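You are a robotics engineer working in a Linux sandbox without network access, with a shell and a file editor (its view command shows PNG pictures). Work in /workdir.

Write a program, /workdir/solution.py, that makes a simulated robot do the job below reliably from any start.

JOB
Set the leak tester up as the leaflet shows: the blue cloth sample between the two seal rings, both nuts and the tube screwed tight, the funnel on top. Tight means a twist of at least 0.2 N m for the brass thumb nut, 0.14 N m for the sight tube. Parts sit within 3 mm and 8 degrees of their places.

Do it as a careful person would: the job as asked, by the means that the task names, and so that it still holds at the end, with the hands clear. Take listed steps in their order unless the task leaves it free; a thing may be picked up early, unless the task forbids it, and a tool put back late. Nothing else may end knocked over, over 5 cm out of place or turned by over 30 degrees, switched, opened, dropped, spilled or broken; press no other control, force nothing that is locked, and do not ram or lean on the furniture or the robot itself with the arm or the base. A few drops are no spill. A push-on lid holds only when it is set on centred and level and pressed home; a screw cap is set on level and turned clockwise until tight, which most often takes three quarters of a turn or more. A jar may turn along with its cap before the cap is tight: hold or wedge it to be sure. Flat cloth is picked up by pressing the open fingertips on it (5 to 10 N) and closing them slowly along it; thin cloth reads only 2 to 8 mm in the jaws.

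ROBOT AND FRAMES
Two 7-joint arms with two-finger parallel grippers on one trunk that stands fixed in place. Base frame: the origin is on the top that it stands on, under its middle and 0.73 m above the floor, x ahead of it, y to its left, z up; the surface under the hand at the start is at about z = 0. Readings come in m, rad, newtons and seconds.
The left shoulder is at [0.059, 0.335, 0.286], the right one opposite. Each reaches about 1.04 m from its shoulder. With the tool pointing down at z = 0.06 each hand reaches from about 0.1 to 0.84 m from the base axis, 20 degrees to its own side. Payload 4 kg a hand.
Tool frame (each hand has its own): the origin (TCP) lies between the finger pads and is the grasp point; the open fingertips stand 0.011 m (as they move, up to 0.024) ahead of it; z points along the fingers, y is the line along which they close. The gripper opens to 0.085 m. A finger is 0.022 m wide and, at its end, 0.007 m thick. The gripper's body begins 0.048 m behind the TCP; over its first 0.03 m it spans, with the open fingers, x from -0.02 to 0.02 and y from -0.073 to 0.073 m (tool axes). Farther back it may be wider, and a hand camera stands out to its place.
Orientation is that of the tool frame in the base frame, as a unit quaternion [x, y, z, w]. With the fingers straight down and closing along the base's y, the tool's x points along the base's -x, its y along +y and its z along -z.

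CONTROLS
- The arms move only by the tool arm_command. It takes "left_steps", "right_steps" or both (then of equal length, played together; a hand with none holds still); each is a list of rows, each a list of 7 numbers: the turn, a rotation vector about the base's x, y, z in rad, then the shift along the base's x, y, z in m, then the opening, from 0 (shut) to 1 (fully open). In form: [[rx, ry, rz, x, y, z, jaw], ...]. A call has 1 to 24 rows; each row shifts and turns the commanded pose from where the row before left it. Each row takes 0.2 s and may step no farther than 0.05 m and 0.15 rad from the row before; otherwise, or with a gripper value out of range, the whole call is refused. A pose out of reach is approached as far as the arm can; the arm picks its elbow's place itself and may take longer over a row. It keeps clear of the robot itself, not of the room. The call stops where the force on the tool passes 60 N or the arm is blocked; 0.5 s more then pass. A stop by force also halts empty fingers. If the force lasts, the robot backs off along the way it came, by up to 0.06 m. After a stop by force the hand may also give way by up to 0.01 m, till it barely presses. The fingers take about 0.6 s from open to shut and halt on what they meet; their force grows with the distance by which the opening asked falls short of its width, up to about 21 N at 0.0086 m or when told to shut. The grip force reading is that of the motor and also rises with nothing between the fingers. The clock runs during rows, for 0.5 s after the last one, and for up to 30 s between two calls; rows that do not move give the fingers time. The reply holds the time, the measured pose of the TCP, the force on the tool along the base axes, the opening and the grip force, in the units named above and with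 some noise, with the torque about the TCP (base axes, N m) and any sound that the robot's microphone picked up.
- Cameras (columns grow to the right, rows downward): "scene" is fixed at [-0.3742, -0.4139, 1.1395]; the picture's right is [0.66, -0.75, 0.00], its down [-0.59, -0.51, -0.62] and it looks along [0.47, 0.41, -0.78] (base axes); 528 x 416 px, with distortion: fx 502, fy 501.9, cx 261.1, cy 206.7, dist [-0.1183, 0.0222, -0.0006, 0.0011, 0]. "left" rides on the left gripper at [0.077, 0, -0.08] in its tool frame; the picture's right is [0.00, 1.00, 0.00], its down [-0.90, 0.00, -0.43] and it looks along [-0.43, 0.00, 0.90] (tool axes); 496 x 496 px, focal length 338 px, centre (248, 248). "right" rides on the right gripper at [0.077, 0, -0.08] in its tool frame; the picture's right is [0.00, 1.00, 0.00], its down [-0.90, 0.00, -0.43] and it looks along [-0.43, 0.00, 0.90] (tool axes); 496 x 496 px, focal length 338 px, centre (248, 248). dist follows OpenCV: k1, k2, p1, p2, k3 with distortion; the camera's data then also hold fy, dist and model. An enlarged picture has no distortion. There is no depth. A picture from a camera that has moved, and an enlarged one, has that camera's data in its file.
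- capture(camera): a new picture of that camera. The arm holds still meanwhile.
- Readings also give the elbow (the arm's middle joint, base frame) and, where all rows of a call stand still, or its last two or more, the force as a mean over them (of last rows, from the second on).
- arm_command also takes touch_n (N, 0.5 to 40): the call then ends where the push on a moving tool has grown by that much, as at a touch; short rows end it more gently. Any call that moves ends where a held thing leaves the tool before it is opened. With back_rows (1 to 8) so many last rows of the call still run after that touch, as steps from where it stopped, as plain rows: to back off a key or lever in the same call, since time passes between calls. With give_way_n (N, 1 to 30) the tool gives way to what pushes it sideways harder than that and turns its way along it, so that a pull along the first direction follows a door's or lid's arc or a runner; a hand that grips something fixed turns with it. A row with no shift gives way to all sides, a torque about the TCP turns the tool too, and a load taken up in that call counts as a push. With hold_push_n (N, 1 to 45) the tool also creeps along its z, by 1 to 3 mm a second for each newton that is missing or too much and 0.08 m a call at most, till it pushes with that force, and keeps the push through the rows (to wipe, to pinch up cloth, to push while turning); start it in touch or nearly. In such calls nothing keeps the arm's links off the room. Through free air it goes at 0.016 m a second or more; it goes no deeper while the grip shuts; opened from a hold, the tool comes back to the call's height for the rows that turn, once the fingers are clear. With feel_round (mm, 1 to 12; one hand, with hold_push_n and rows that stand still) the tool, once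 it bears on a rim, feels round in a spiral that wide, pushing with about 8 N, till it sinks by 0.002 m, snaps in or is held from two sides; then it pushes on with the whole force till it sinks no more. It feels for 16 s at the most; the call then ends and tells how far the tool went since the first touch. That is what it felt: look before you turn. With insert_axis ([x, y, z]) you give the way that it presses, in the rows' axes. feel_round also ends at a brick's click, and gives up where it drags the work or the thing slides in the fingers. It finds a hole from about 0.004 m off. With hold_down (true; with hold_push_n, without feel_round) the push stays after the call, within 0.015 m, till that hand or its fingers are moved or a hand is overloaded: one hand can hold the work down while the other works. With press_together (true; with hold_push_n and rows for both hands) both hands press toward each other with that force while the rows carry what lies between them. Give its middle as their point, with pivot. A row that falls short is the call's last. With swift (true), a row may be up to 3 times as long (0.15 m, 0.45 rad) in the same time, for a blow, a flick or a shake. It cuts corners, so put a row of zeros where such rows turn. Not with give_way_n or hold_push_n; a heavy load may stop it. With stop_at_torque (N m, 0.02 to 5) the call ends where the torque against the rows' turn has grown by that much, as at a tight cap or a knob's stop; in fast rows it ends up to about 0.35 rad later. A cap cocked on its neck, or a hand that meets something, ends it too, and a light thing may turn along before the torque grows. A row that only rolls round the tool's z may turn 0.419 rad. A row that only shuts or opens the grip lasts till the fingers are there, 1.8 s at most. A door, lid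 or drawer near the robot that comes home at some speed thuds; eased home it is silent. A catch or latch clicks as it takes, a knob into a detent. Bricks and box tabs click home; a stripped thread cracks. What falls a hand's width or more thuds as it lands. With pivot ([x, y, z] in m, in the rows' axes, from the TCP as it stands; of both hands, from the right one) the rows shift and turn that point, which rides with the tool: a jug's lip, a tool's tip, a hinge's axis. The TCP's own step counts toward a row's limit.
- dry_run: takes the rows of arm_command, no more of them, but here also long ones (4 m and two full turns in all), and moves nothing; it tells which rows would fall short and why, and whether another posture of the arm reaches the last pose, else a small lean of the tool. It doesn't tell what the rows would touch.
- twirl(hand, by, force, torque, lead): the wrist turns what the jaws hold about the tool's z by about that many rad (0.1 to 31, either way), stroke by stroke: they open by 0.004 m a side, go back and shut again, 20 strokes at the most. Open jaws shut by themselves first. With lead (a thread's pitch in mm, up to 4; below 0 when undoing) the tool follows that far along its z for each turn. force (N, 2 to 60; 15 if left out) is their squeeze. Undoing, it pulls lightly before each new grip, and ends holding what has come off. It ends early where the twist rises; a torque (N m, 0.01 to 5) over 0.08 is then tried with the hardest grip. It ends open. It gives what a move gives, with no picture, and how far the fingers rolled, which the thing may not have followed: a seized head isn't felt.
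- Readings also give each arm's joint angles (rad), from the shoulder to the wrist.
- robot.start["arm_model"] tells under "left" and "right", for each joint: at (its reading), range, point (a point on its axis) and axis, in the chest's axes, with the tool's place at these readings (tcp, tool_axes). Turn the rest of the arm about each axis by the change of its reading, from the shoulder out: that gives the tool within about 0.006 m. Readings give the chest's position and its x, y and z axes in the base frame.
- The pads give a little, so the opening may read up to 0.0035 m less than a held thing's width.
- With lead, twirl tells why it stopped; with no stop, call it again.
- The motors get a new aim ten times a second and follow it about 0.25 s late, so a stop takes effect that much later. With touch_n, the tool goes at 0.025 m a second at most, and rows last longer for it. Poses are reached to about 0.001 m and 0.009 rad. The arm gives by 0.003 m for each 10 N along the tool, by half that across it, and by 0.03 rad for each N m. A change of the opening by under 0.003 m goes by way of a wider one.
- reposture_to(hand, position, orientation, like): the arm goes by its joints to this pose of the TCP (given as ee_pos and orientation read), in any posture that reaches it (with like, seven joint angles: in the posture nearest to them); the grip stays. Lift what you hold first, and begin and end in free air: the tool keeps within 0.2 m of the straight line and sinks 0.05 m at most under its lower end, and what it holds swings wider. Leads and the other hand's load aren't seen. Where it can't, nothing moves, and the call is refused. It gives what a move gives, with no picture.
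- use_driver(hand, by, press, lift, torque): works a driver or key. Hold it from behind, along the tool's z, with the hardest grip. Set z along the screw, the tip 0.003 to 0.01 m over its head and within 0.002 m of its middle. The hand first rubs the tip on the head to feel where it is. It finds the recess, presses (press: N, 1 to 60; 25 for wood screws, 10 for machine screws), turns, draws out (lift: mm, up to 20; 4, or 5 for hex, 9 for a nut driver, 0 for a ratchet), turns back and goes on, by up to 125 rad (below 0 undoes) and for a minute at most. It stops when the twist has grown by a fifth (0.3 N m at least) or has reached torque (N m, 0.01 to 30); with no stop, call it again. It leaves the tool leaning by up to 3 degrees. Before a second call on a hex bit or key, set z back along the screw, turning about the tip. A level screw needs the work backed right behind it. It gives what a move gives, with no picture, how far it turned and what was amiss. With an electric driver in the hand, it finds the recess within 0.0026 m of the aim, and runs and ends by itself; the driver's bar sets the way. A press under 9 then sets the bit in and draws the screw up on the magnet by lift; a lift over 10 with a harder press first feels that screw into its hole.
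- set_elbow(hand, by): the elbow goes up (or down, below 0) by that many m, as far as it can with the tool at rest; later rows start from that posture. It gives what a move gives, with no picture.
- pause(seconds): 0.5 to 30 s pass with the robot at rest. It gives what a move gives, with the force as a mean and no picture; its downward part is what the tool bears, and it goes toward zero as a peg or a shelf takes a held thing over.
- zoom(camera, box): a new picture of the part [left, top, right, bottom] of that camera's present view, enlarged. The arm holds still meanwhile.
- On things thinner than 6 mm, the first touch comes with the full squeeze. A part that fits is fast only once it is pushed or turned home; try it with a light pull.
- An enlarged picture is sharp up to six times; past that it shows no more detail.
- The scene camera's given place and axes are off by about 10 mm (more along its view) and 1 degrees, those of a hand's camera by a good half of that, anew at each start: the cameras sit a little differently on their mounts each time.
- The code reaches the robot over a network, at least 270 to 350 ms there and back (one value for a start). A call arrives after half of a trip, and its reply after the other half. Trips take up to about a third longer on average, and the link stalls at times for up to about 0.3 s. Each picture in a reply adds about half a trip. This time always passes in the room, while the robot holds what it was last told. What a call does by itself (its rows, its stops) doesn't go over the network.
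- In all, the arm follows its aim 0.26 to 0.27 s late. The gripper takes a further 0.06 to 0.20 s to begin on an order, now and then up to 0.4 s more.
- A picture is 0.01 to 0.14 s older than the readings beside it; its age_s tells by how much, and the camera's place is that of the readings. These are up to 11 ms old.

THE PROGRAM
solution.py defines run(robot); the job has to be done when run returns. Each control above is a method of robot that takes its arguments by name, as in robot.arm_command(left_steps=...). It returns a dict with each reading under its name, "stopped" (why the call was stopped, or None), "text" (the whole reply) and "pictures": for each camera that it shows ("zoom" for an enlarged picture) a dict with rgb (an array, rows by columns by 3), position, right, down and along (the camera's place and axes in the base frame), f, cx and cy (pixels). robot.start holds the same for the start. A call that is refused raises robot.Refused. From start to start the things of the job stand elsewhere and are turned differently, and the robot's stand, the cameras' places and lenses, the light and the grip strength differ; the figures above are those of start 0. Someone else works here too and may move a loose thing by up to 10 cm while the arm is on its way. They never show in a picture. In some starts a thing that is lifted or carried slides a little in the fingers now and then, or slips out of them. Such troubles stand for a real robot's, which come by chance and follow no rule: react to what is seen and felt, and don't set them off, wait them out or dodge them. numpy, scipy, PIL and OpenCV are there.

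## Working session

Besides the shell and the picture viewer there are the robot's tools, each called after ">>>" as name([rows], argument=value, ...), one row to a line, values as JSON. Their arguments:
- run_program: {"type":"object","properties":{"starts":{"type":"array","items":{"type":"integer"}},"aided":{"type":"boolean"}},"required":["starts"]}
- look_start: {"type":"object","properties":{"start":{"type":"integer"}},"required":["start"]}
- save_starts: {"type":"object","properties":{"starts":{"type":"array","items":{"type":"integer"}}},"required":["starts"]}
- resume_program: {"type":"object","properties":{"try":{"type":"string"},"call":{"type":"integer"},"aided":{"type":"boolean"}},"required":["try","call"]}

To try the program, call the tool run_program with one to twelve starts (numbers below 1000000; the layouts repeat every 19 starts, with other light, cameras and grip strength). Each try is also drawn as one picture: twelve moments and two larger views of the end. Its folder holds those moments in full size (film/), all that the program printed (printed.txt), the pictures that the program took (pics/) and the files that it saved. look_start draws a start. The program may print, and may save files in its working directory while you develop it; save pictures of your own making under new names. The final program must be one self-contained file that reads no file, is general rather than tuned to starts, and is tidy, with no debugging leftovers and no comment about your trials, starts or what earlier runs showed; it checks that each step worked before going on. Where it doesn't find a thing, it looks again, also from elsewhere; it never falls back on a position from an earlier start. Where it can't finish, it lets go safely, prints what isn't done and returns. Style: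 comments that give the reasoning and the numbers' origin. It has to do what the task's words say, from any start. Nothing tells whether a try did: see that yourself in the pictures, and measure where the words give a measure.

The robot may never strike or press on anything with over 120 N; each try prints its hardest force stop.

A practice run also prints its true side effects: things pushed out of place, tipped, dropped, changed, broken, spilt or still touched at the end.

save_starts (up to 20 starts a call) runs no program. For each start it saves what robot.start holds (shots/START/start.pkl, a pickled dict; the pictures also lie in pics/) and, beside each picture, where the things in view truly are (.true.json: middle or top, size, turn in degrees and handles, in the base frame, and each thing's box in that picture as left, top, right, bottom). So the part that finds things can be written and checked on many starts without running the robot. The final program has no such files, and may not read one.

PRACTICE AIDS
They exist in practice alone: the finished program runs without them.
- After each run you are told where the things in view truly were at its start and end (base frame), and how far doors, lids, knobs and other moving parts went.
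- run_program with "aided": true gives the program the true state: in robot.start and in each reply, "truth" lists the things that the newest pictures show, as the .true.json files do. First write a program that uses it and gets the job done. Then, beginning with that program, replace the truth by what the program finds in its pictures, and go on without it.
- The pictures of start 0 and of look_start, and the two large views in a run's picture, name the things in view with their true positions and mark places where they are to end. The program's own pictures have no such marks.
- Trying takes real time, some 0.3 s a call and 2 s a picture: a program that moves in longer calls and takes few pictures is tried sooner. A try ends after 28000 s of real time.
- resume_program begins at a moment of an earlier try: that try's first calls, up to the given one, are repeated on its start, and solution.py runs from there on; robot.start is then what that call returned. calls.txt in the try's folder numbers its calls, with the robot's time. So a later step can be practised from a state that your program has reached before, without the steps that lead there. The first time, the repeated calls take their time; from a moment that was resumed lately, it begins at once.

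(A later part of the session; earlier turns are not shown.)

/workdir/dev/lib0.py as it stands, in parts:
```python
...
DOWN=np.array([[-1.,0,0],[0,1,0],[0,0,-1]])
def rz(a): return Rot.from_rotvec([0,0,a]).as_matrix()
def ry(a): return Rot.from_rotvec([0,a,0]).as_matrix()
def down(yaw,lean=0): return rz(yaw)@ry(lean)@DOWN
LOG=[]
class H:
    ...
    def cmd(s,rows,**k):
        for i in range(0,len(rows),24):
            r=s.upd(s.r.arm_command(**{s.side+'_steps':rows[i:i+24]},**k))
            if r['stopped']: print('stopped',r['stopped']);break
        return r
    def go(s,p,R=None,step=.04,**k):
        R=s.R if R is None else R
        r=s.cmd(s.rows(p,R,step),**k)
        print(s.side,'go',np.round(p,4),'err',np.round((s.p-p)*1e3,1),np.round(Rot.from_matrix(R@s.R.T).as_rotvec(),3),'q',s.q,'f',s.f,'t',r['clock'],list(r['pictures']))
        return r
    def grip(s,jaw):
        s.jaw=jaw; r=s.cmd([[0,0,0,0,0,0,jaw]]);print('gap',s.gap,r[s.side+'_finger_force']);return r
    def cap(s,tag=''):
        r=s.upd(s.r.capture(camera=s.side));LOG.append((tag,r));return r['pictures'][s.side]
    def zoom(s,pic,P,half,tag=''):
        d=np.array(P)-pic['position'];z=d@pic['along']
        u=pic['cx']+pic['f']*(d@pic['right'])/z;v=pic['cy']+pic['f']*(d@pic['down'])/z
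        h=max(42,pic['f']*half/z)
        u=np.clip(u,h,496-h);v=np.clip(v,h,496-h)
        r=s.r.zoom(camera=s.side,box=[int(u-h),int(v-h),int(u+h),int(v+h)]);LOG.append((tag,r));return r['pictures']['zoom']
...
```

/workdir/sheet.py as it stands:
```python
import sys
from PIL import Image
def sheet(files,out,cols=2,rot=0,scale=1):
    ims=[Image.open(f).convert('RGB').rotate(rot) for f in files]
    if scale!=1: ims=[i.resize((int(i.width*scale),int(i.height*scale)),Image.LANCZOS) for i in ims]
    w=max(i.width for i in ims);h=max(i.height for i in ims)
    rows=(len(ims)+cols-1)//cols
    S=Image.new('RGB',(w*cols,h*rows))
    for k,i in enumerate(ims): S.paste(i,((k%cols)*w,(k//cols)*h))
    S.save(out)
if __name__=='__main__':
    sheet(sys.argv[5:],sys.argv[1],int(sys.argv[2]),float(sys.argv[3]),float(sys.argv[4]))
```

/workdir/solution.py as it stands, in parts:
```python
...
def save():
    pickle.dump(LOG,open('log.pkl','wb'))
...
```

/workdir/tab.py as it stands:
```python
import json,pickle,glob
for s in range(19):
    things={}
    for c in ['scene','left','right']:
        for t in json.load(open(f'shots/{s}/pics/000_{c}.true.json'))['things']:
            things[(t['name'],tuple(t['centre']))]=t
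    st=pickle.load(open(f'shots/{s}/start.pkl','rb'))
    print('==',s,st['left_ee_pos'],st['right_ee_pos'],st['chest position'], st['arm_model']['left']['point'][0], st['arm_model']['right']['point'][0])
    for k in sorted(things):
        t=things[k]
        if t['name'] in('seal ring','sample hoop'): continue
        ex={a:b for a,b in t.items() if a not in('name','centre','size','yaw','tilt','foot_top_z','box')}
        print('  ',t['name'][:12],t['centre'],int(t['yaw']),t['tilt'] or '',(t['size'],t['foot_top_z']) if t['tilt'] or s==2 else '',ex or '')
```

View /workdir/v/a.png

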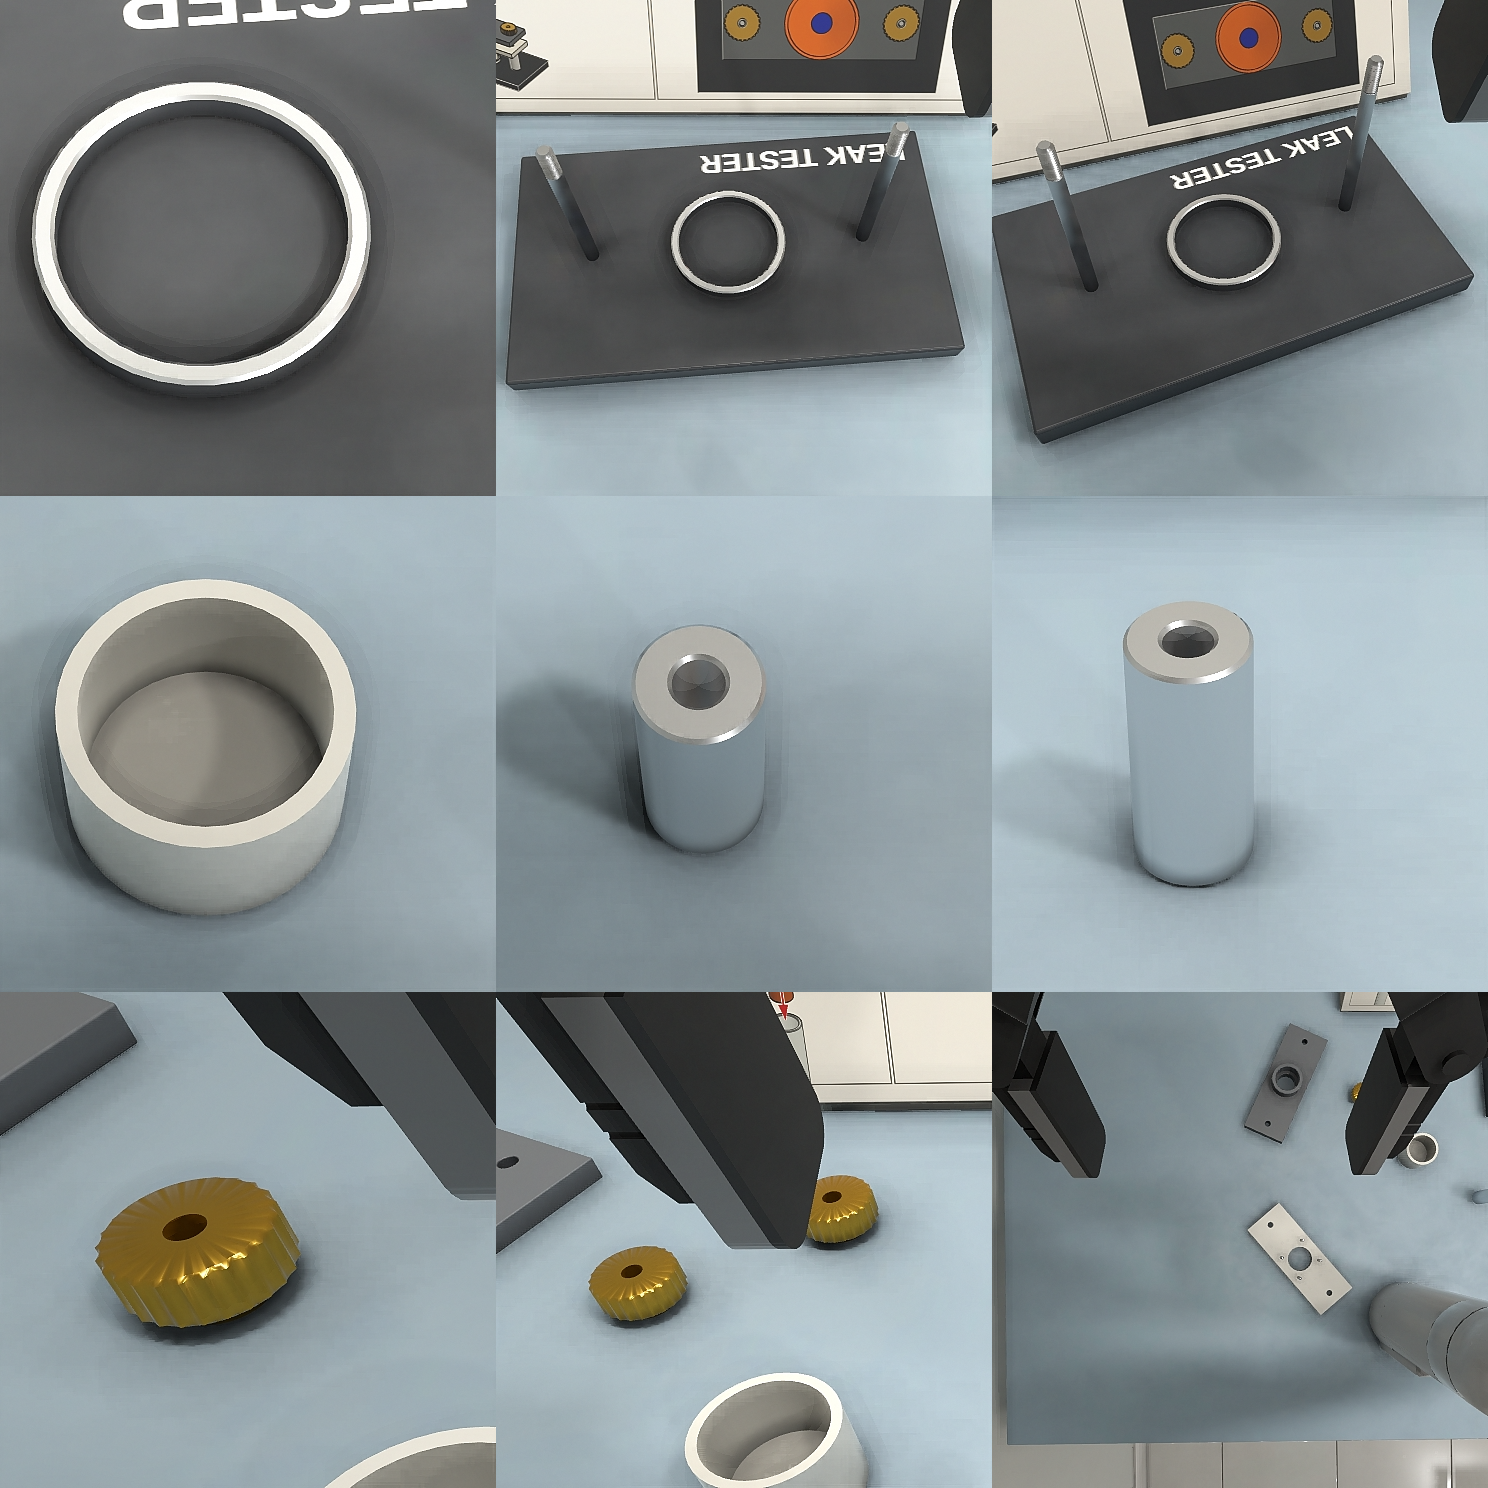

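View /workdir/v/b.png

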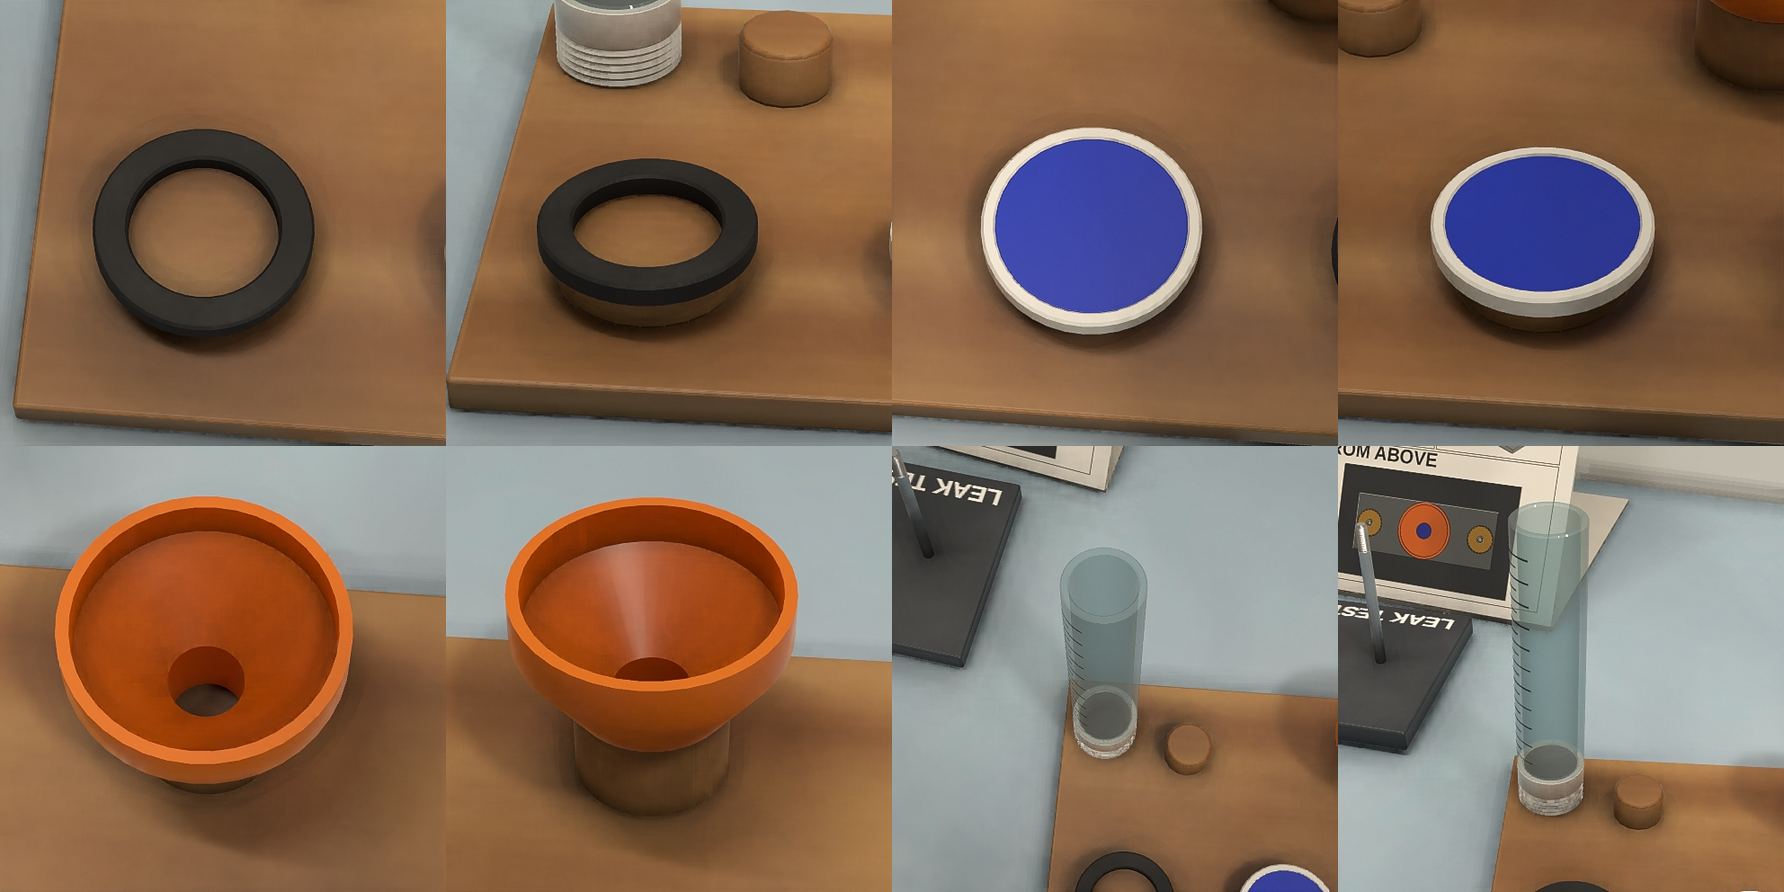

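```bash
cd /workdir
mkdir -p src; cat > src/geom.py <<'EOF'
import math

import cv2
import numpy as np
from scipy.optimize import least_squares
from scipy.spatial.transform import Rotation

X, Y, Z = np.eye(3)


def turn(vector):
    return Rotation.from_rotvec(vector).as_matrix()


def turn_of(R):
    return Rotation.from_matrix(R).as_rotvec()


def unit(v):
    return v / np.maximum(np.linalg.norm(v, axis=-1, keepdims=True), 1e-12)


class Pose:
    def __init__(self, p=(0, 0, 0), R=None):
        self.p = np.array(p, float)
        self.R = np.eye(3) if R is None else np.array(R, float)

    def __mul__(self, other):
        return Pose(self.p + self.R @ other.p, self.R @ other.R)

    def __call__(self, points):
        return np.asarray(points) @ self.R.T + self.p

    def inv(self):
        return Pose(-self.R.T @ self.p, self.R.T)

    def local(self, points):
        return (np.asarray(points) - self.p) @ self.R

    def shifted(self, by):
        return Pose(self.p + by, self.R)


def flat(x, y, z=0.0, yaw=0.0):
    return Pose((x, y, z), turn(Z * yaw))


class Shape:
    """rounds/bores: (x, y, z0, z1, r0, r1); boxes: (half x, half y, z0, z1); in mm"""

    def __init__(self, rounds=(), bores=(), boxes=(), clear=()):
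        self.rounds, self.bores, self.boxes = (np.array(a, float).reshape(-1, n) / 1000 for a, n in ((rounds, 6), (bores, 6), (boxes, 4)))
        self.clear = clear

    def inside(self, P, grow=0.0):
        x, y, z = P[..., 0], P[..., 1], P[..., 2]
        def within(c, g):
            cx, cy, z0, z1, r0, r1 = c
            r = r0 + (r1 - r0) * (z - z0) / (z1 - z0) + g
            return (z > z0 - abs(g)) & (z < z1 + abs(g)) & ((x - cx) ** 2 + (y - cy) ** 2 < r * r) if g > 0 else \
                (z > z0 - g) & (z < z1 + g) & ((x - cx) ** 2 + (y - cy) ** 2 < r * r)
        hit = np.zeros(x.shape, bool)
        for c in self.rounds:
            hit |= within(c, grow)
        for hx, hy, z0, z1 in self.boxes:
            hit |= (abs(x) < hx + grow) & (abs(y) < hy + grow) & (z > z0 - grow) & (z < z1 + grow)
        for c in self.bores:
            hit &= ~within(c, -grow)
        return hit

    def edges(self, eye, step):
        P, T, I = [], [], []
        def line(a, b, tag):
            a, b = np.array(a), np.array(b)
            n = int(np.linalg.norm(b - a) / step)
            if n:
                P.append(a + (b - a) * ((np.arange(n) + .5) / n)[:, None])
                T.append(np.tile(unit(b - a), (n, 1)))
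                I.extend([tag] * n)
        seen = set()
        for k, (cx, cy, z0, z1, r0, r1) in enumerate([*self.rounds, *self.bores]):
            for z, r in ((z0, r0), (z1, r1)):
                if (cx, cy, z, r) not in seen:
                    seen.add((cx, cy, z, r))
                    n = max(12, int(2 * np.pi * r / step))
                    a = np.arange(n) * 2 * np.pi / n
                    P.append(np.c_[cx + r * np.cos(a), cy + r * np.sin(a), np.full(n, z)])
                    T.append(np.c_[-np.sin(a), np.cos(a), np.zeros(n)])
                    I.extend([f'c{k}_{z*1000:.1f}'] * n)
            if k < len(self.rounds):
                d = eye - (cx, cy, z0)
                cos = (r0 + (r1 - r0) / (z1 - z0) * d[2]) / max(math.hypot(d[0], d[1]), 1e-9)
                if abs(cos) < 1:
                    for s in (-1, 1):
                        a = math.atan2(d[1], d[0]) + s * math.acos(cos)
                        u = np.array([math.cos(a), math.sin(a), 0])
                        line(u * r0 + (cx, cy, z0), u * r1 + (cx, cy, z1), f's{k}')
        for hx, hy, z0, z1 in self.boxes:
            c = [(hx, hy), (-hx, hy), (-hx, -hy), (hx, -hy)]
            for i in range(4):
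                for z in (z0, z1):
                    line((*c[i], z), (*c[i - 1], z), f'b{z*1000:.0f}')
        P, T, I = np.vstack(P), np.vstack(T), np.array(I)
        ok = ~self.hides(P, eye)
        return P[ok], T[ok], I[ok]

    def hides(self, P, eye):
        s = 0.0006 * 1.13 ** np.arange(46)
        return self.inside(P[:, None] + unit(eye - P)[:, None] * s[:, None], -0.0001).any(1)


class View:
    def __init__(self, picture, mount):
        self.rgb = picture['rgb']
        self.image = cv2.GaussianBlur(self.rgb.astype(np.float32), (0, 0), 0.8)
        axes = np.column_stack([picture[k] for k in ('right', 'down', 'along')])
        self.given = Pose(picture['position'], Rotation.from_matrix(axes).as_matrix())
        self.f = picture['f']
        self.centre = np.array([picture['cx'], picture['cy']]) - 0.5
        self.mount = mount

    def camera(self, mount=None):
        m = self.mount if mount is None else mount
        return self.given * Pose(m[:3], turn(m[3:]))

    def project(self, P, camera=None):
        c = (camera or self.camera()).local(P)
        return c[..., :2] / np.maximum(c[..., 2:], 1e-3) * self.f + self.centre

    def sample(self, uv):
        uv = uv.astype(np.float32)
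        return cv2.remap(self.image, uv[..., 0], uv[..., 1], cv2.INTER_LINEAR, borderMode=cv2.BORDER_REPLICATE)


def outline(view, shape, pose, step_px=6):
    cam = view.camera()
    scale = np.linalg.norm(cam.p - pose.p) / view.f
    P, T, I = shape.edges(pose.local(cam.p), step_px * scale)
    uv = view.project(pose(P), cam)
    t = unit(view.project(pose(P + 1e-4 * T), cam) - uv)
    ok = ((uv > 3) & (uv < np.array(view.rgb.shape[1::-1]) - 4)).all(1)
    return P[ok], uv[ok], np.c_[-t[ok, 1], t[ok, 0]], I[ok]


def match(view, uv, n, reach):
    R = int(math.ceil(reach)) + 2
    s = np.arange(-R, R + 1)
    t = np.c_[n[:, 1], -n[:, 0]]
    prof = sum(view.sample(uv[:, None] + n[:, None] * s[:, None] + t[:, None] * k) for k in (-2, 0, 2)) / 3
    g = np.linalg.norm(prof[:, 2:] - prof[:, :-2], axis=2) / 2
    peak = (g[:, 1:-1] >= g[:, :-2]) & (g[:, 1:-1] > g[:, 2:])
    s = s[2:-2]
    merit = peak * np.sqrt(g[:, 1:-1]) * np.exp(-(s / reach) ** 2)
    k = merit.argmax(1)
    i = np.arange(len(k))
    a, b, c = g[i, k], g[i, k + 1], g[i, k + 2]
    off = s[k] + 0.5 * (a - c) / np.minimum(a - 2 * b + c, -1e-6)
    return np.clip(off, -R, R), b * peak[i, k]
EOF
cat > dev/cal1.py <<'EOF'
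import sys,pickle; sys.path.insert(0,'src')
from geom import *
from PIL import Image
log=pickle.load(open('runs/003_start0/log.pkl','rb'))
def base(d):
    t,hx,hy,ro,ri,rt,sx,sr=d
    return Shape(boxes=[(hx,hy,0,t)],rounds=[(0,0,t,rt,ro,ro),(sx,0,t,98,sr,sr),(-sx,0,t,98,sr,sr)],bores=[(0,0,t,rt,ri,ri)])
def draw(view,items,scale=2):
    im=cv2.resize(view.rgb,None,fx=scale,fy=scale,interpolation=cv2.INTER_CUBIC)
    for sh,pose in items:
        P,uv,n,I=outline(view,sh,pose)
        for u in uv: cv2.circle(im,tuple(np.round((u+.5)*scale*16-8).astype(int)),16,(255,0,0),-1,cv2.LINE_AA,4)
    return im
if __name__=='__main__':
    m=np.zeros(6)
    V=[View(r['pictures']['zoom'],m) for t,r in log if t=='ring' and 1][:6]
    # ring top: ellipse centres of the white annulus
    obs=[]
    for v in V:
        g=v.image.mean(2);mask=(g>170).astype(np.uint8)
        cs,h=cv2.findContours(mask,cv2.RETR_CCOMP,cv2.CHAIN_APPROX_NONE)
        cs=sorted(cs,key=cv2.contourArea)[::-1][:2]
        obs.append([c[::10,0].astype(float) for c in cs])
    def res(x):
        out=[]
        for v,o in zip(V,obs):
            cam=v.camera(x[:6])
            for c,r in zip(o,x[9:11]):
                d=np.c_[(c-v.centre)/v.f,np.ones(len(c))]@cam.R.T
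                p=cam.p+d*((x[8]-cam.p[2])/d[:,2:])
                out.append((np.linalg.norm(p[:,:2]-x[6:8],axis=1)-r)*1e3)
        return np.concatenate(out)
    s=least_squares(res,[0,0,0,0,0,0,.387,.124,.016,.024,.021],loss='soft_l1',f_scale=.1,x_scale=1e-3)
    print(np.round(s.x*1e3,2),np.std(s.fun)); print(np.sqrt(np.diag(np.linalg.inv(s.jac.T@s.jac)))*1e3*.1)
    m[:]=s.x[:6]
    pose=flat(s.x[6],s.x[7],0,np.radians(94))
    V=[View(r['pictures']['zoom'],m) for t,r in log if t=='basez']
    sh=base([12,95,55,s.x[9]*1e3,s.x[10]*1e3,s.x[8]*1e3,58,3])
    Image.fromarray(np.hstack([draw(V[i],[(sh,pose)]) for i in (0,3)])).save('v/a.png')
EOF
python3 dev/cal1.py
```

```text
Traceback (most recent call last):
  File "/workdir/dev/cal1.py", line 16, in <module>
    V=[View(r['pictures']['zoom'],m) for t,r in log if t=='ring' and 1][:6]
            ~~~~~~~~~~~~~^^^^^^^^
KeyError: 'zoom'
```

View /workdir/v/a.png

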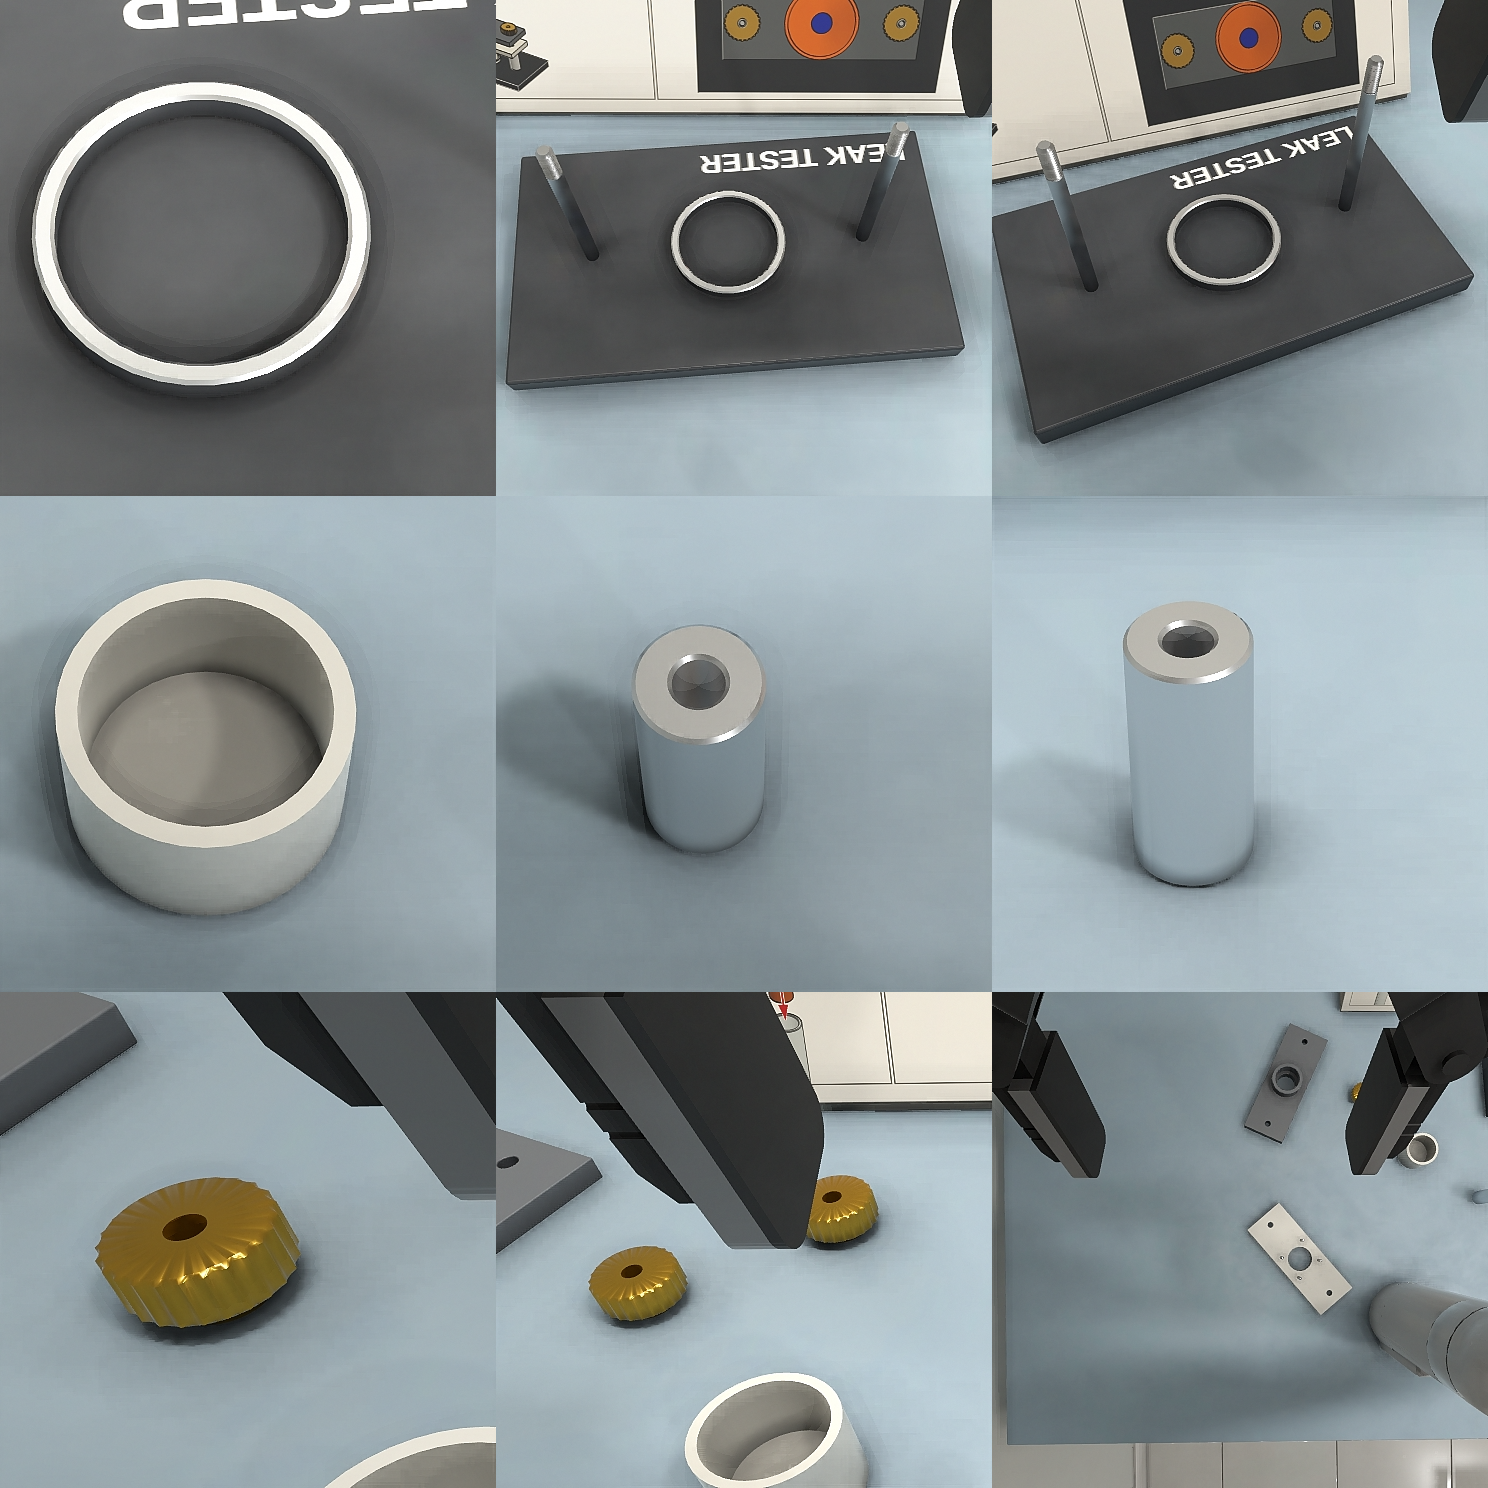

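```bash
cd /workdir; sed -i "s/if t=='ring' and 1\]/if t=='ring' and 'zoom' in r['pictures']]/" dev/cal1.py; python3 dev/cal1.py; python3 - <<'EOF'
import pickle,numpy as np
log=pickle.load(open('runs/003_start0/log.pkl','rb'))
for t,r in log[:9]:
    p=list(r['pictures'].values())[0]
    print(t,p['position'],p['along'],p['age_s'],r.keys())
EOF
```

```text
[ -5.06   3.24  -4.5    7.01  -3.18   8.73 387.86 124.4   20.84  24.53
  22.38] 0.26607753574991255
[0.13140048 0.41773391 0.95390276 1.18618151 0.41027996 2.79644321
 0.01336733 0.01378815 0.15508991 0.06836023 0.06254992]
base [0.2579 0.1248 0.2816] [ 4.315e-01 -9.000e-04 -9.022e-01] 0.029 dict_keys(['stopped', 'text', 'taken', 'truth', 'pictures'])
ring [0.2582 0.1248 0.2818] [ 0.4316 -0.0012 -0.9021] 0.024 dict_keys(['stopped', 'text', '5.91 times; it has an f, cx and cy of its own', 'truth', 'pictures'])
basez [0.2582 0.1248 0.2818] [ 0.4315 -0.0012 -0.9021] 0.018 dict_keys(['stopped', 'text', '1.99 times; it has an f, cx and cy of its own', 'truth', 'pictures'])
base [0.3873 0.1256 0.3628] [ 0.0035 -0.0019 -1.    ] 0.014 dict_keys(['stopped', 'text', 'taken', 'truth', 'pictures'])
ring [0.3872 0.1256 0.3628] [ 0.0036 -0.0015 -1.    ] 0.019 dict_keys(['stopped', 'text', '5.91 times; it has an f, cx and cy of its own', 'truth', 'pictures'])
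basez [0.3871 0.1255 0.3629] [ 0.0038 -0.0016 -1.    ] 0.013 dict_keys(['stopped', 'text', '2.34 times; it has an f, cx and cy of its own', 'truth', 'pictures'])
base [0.2882 0.2064 0.2818] [ 0.3332 -0.2731 -0.9024] 0.026 dict_keys(['stopped', 'text', 'taken', 'truth', 'pictures'])
ring [0.2883 0.2065 0.2818] [ 0.3325 -0.2732 -0.9026] 0.031 dict_keys(['stopped', 'text', '5.91 times; it has an f, cx and cy of its own', 'truth', 'pictures'])
basez [0.2883 0.2064 0.2818] [ 0.3324 -0.2732 -0.9027] 0.036 dict_keys(['stopped', 'text', '1.99 times; it has an f, cx and cy of its own', 'truth', 'pictures'])
```

```bash
cd /workdir; cat > dev/e2.py <<'EOF'
def aim(P,yaw,lean,dist):
    R=down(yaw,lean); along=R@np.array([-.43,0,.903]); cam=np.array(P)-along*dist
    return cam-R@np.array([.077,0,-.08]),R
def still(h,p,R,n=1):
    r=h.cmd([[0,0,0,0,0,0,h.jaw]]*n)
    print('   still',np.round((h.p-p)*1e3,1),np.round(Rot.from_matrix(R@h.R.T).as_rotvec(),3),h.f,r['clock'],r[h.side+'_elbow'])
def run(robot):
    L=H(robot,'left');Rr=H(robot,'right')
    r=Rr.go([.3,-.4,.3])
    B=np.array([.387,.124,.012])
    for i,(yaw,lean,dist) in enumerate([(0,0,.3),(0,.3,.38),(.6,0,.22),(1.2,0,.35),(1.6,0,.22),(2.2,0,.36),(2.7,.3,.36),(2.0,-.3,.3),(1.0,.3,.3)]):
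        p,R=aim(B,yaw,lean,dist)
        L.go(p,R);still(L,p,R);still(L,p,R)
        if i<3:
            still(L,p,R,5);L.go(p,R);still(L,p,R);L.go(p,R);still(L,p,R)
        pic=L.cap('base');L.zoom(pic,B,.035,'ring');L.zoom(pic,B,.11,'basez')
    L.go([.36,.3,.25],down(1.0))
    for n,P,half in [('nut',[.396,.327,.007],.025),('splate',[.374,.485,.011],.085)]:
        for yaw,lean in ((1.5,0),(2.2,-.5)):
            p,R=aim(P,yaw,lean,.22)
            L.go(p,R);still(L,p,R,3);pic=L.cap(n);L.zoom(pic,P,half,n+'z')
    P=[.139,.47,.011]
    for yaw,lean in ((3.2,0),(3.9,-.4)):
        p,R=aim(P,yaw,lean,.26)
        L.go([.3,.5,.25],down(2.8))
        L.go(p,R);still(L,p,R,3);pic=L.cap('pplate');L.zoom(pic,P,.085,'pplatez');L.zoom(pic,P,.04,'pplatez')
    # fingertips on the table
    L.go([.3,.5,.25],down(2.8));L.go([.3,.6,.25],down(2.0))
    for jaw in (1,.7,.5,.3,0):
        L.grip(jaw);L.cmd([[0,0,0,0,0,0,jaw]]*3)
        L.go([.3,.6,.035],down(2.0));L.cap('fing')
        r=L.cmd([[0,0,0,0,0,-.002,jaw]]*16,touch_n=3)
        print('touch',jaw,L.gap,L.p,L.f,r['stopped'],r['clock']);still(L,L.p.copy(),L.R,3)
        L.go([.3,.6,.05],down(2.0))
    print(r['text'])
    # side view of the left hand by the right camera
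    L.grip(.5);L.go([.3,.6,.25],down(2.0));L.go([.35,.3,.25],down(1.0));L.go([.35,.1,.17],down(0));still(L,L.p.copy(),L.R,3)
    r=L.last;LOG.append(('Lpose',r))
    Rr.go([.3,-.3,.3],down(0));
    R=rz(np.pi/2)@ry(-1.0)@DOWN
    Rr.go([.3,-.3,.3],down(0)); 
    R=Rot.from_rotvec([1.3,0,0]).as_matrix()@DOWN
    Rr.go([.35,-.2,.26],R);still(Rr,Rr.p.copy(),Rr.R,3);Rr.cap('side')
    L.go([.35,.1,.17],down(1.57));still(L,L.p.copy(),L.R,3);LOG.append(('Lpose',L.last));Rr.cap('side')
    save()
EOF
cat dev/lib0.py dev/e2.py > solution.py
```

```text
(no output)
```

>>> run_program(starts=[0])

```text
start 0: the program ran to its end; ended at 181 s after 149 calls; force stops 0; side effects: none; picture: runs/004_start0/film.png
truly, at the start (base frame, m): tester base middle [0.387, 0.124, 0.049], turned 94.0 degrees; drip cup middle [0.279, 0.314, 0.013], turned 17.0 degrees; spacer post middle [0.239, 0.094, 0.02], turned -11.0 degrees; spacer post middle [0.218, 0.225, 0.02], turned 91.0 degrees; seal ring middle [0.249, -0.086, 0.019], turned -77.0 degrees; seal ring middle [0.279, -0.223, 0.019], turned -77.0 degrees; sample hoop middle [0.264, -0.155, 0.019], turned -77.0 degrees; socket plate middle [0.374, 0.485, 0.011], turned -25.0 degrees; funnel middle [0.346, -0.182, 0.034], turned -77.0 degrees; brass thumb nut middle [0.396, 0.327, 0.007], turned 36.0 degrees; brass thumb nut middle [0.358, 0.384, 0.007], turned -118.0 degrees; sight tube middle [0.326, -0.054, 0.078], turned -104.0 degrees; tester leaflet middle [0.564, 0.198, 0.133], turned -91.0 degrees; parts board middle [0.3, -0.147, 0.014], turned -77.0 degrees
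truly, at the end (base frame, m): tester base middle [0.387, 0.124, 0.049], turned 94.0 degrees; drip cup middle [0.279, 0.314, 0.013], turned 17.0 degrees; spacer post middle [0.239, 0.094, 0.02], turned -11.0 degrees; spacer post middle [0.218, 0.225, 0.02], turned 91.0 degrees; pinned plate middle [0.139, 0.47, 0.011], turned -140.0 degrees; seal ring middle [0.249, -0.086, 0.019], turned -77.0 degrees; seal ring middle [0.279, -0.223, 0.019], turned -77.0 degrees; sample hoop middle [0.264, -0.155, 0.019], turned -77.0 degrees; socket plate middle [0.374, 0.485, 0.011], turned -25.0 degrees; funnel middle [0.346, -0.182, 0.034], turned -77.0 degrees; brass thumb nut middle [0.396, 0.327, 0.007], turned 36.0 degrees; brass thumb nut middle [0.358, 0.384, 0.007], turned -118.0 degrees; sight tube middle [0.326, -0.054, 0.078], turned -104.0 degrees; tester leaflet middle [0.564, 0.198, 0.133], turned -91.0 degrees; parts board middle [0.3, -0.147, 0.014], turned -77.0 degrees
 [0.1 0.1 0.1] [0. 0. 0.] [-0.6 -0.4  0.6] 155.4 [0.2188, 0.5224, 0.6269]
left go [0.3  0.6  0.05] err [-1.4 -0.4  0.5] [0.002 0.003 0.002] q [-0.866, 0.559, -0.017, 2.133, 0.014, 0.449, 1.983] f [ 0.2  0.6 -0.4] t 156.4 []
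clock: 154.0
left_ee_pos: [0.3003, 0.6012, 0.024]
left_orientation: [0.841, -0.541, 0.002, 0.0]
left_contact_force: [-0.6, -1.0, -0.4]
left_moment: [-0.02, 0.0, 0.0]
left_finger_gap: 0.0
left_finger_force: 15.3
left_joint angles: [-0.86, 0.628, -0.01, 2.138, 0.009, 0.374, 1.986]
left_elbow: [0.2188, 0.5224, 0.6269]
right_ee_pos: [0.2998, -0.4025, 0.301]
right_orientation: [0.0, 1.0, 0.0, 0.0]
right_contact_force: [-0.7, 0.0, 0.3]
right_moment: [0.04, 0.01, -0.01]
right_finger_gap: 0.0852
right_finger_force: 0.0
right_joint angles: [-1.543, 0.698, -2.063, 1.967, 0.604, 1.555, 2.494]
right_elbow: [0.0545, -0.5969, 0.6137]
left joints allow a turn about the tool's z of: [2.269, -6.283]
chest position: [0.0001, 0.0, 0.2858]
chest axes: [[1.0, 0.0, 0.0], [0.0, 1.0, 0.0], [0.0, 0.0, 1.0]]
stopped in row 7 (left hand): the force on the tool changed by as much as was asked; the commanded pose now lies on the row's line, as far along as the tool got
gap 0.043 0.1
left go [0.3  0.6  0.25] err [-0.1 -0.5  0.7] [0.002 0.003 0.003] q [-0.878, 0.188, -0.035, 1.84, 0.003, 1.112, 1.988] f [-0.1  0.2 -1.4] t 159.7 []
left go [0.35 0.3  0.25] err [3.9 3.  1.3] [-0.004 -0.    -0.006] q [-0.365, 0.058, -0.478, 2.0, 0.035, 1.091, 2.009] f [0.3 0.1 0.3] t 162.9 []
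left go [0.35 0.1  0.17] err [-4.1 -3.7 -4.6] [ 0.    -0.008  0.006] q [0.136, 0.431, -0.73, 1.951, 0.358, 0.897, 2.101] f [-0.4  0.8 -1.7] t 165.4 []
   still [0.5 0.2 0.2] [ 0.002  0.002 -0.002] [-1.  -0.6  0. ] 167.6 [0.231, 0.3141, 0.669]
right go [ 0.3 -0.3  0.3] err [-0.3  0.4  1.1] [0. 0. 0.] q [-1.358, 0.506, -2.028, 1.984, 0.456, 1.414, 2.34] f [0.8 0.6 0.5] t 169.8 []
right go [ 0.3 -0.3  0.3] err [ 0.3  0.3 -0.4] [0. 0. 0.] q [-1.354, 0.506, -2.023, 1.988, 0.457, 1.41, 2.34] f [ 0.   0.6 -0.5] t 170.8 []
right go [ 0.35 -0.2   0.26] err [-0.1 -0.4 -1.2] [-0.004  0.004  0.001] q [-1.314, 1.576, -1.74, 2.196, 0.447, 0.789, 2.649] f [ 0.5 -0.8  0.8] t 173.6 []
   still [ 0.  -0.5  0. ] [ 0.004 -0.001  0.002] [0.  0.3 0.3] 175.0 [0.1538, -0.738, 0.2918]
left go [0.35 0.1  0.17] err [1.3 1.4 1.9] [-0.003  0.    -0.001] q [0.398, 0.344, -0.344, 1.948, 0.15, 0.876, 0.752] f [-0.1  0.3  1. ] t 178.9 []
   still [-0.1 -0.1 -0.1] [-0.001 -0.001  0.003] [0.9 0.  0.4] 180.4 [0.1908, 0.2821, 0.6832]
```

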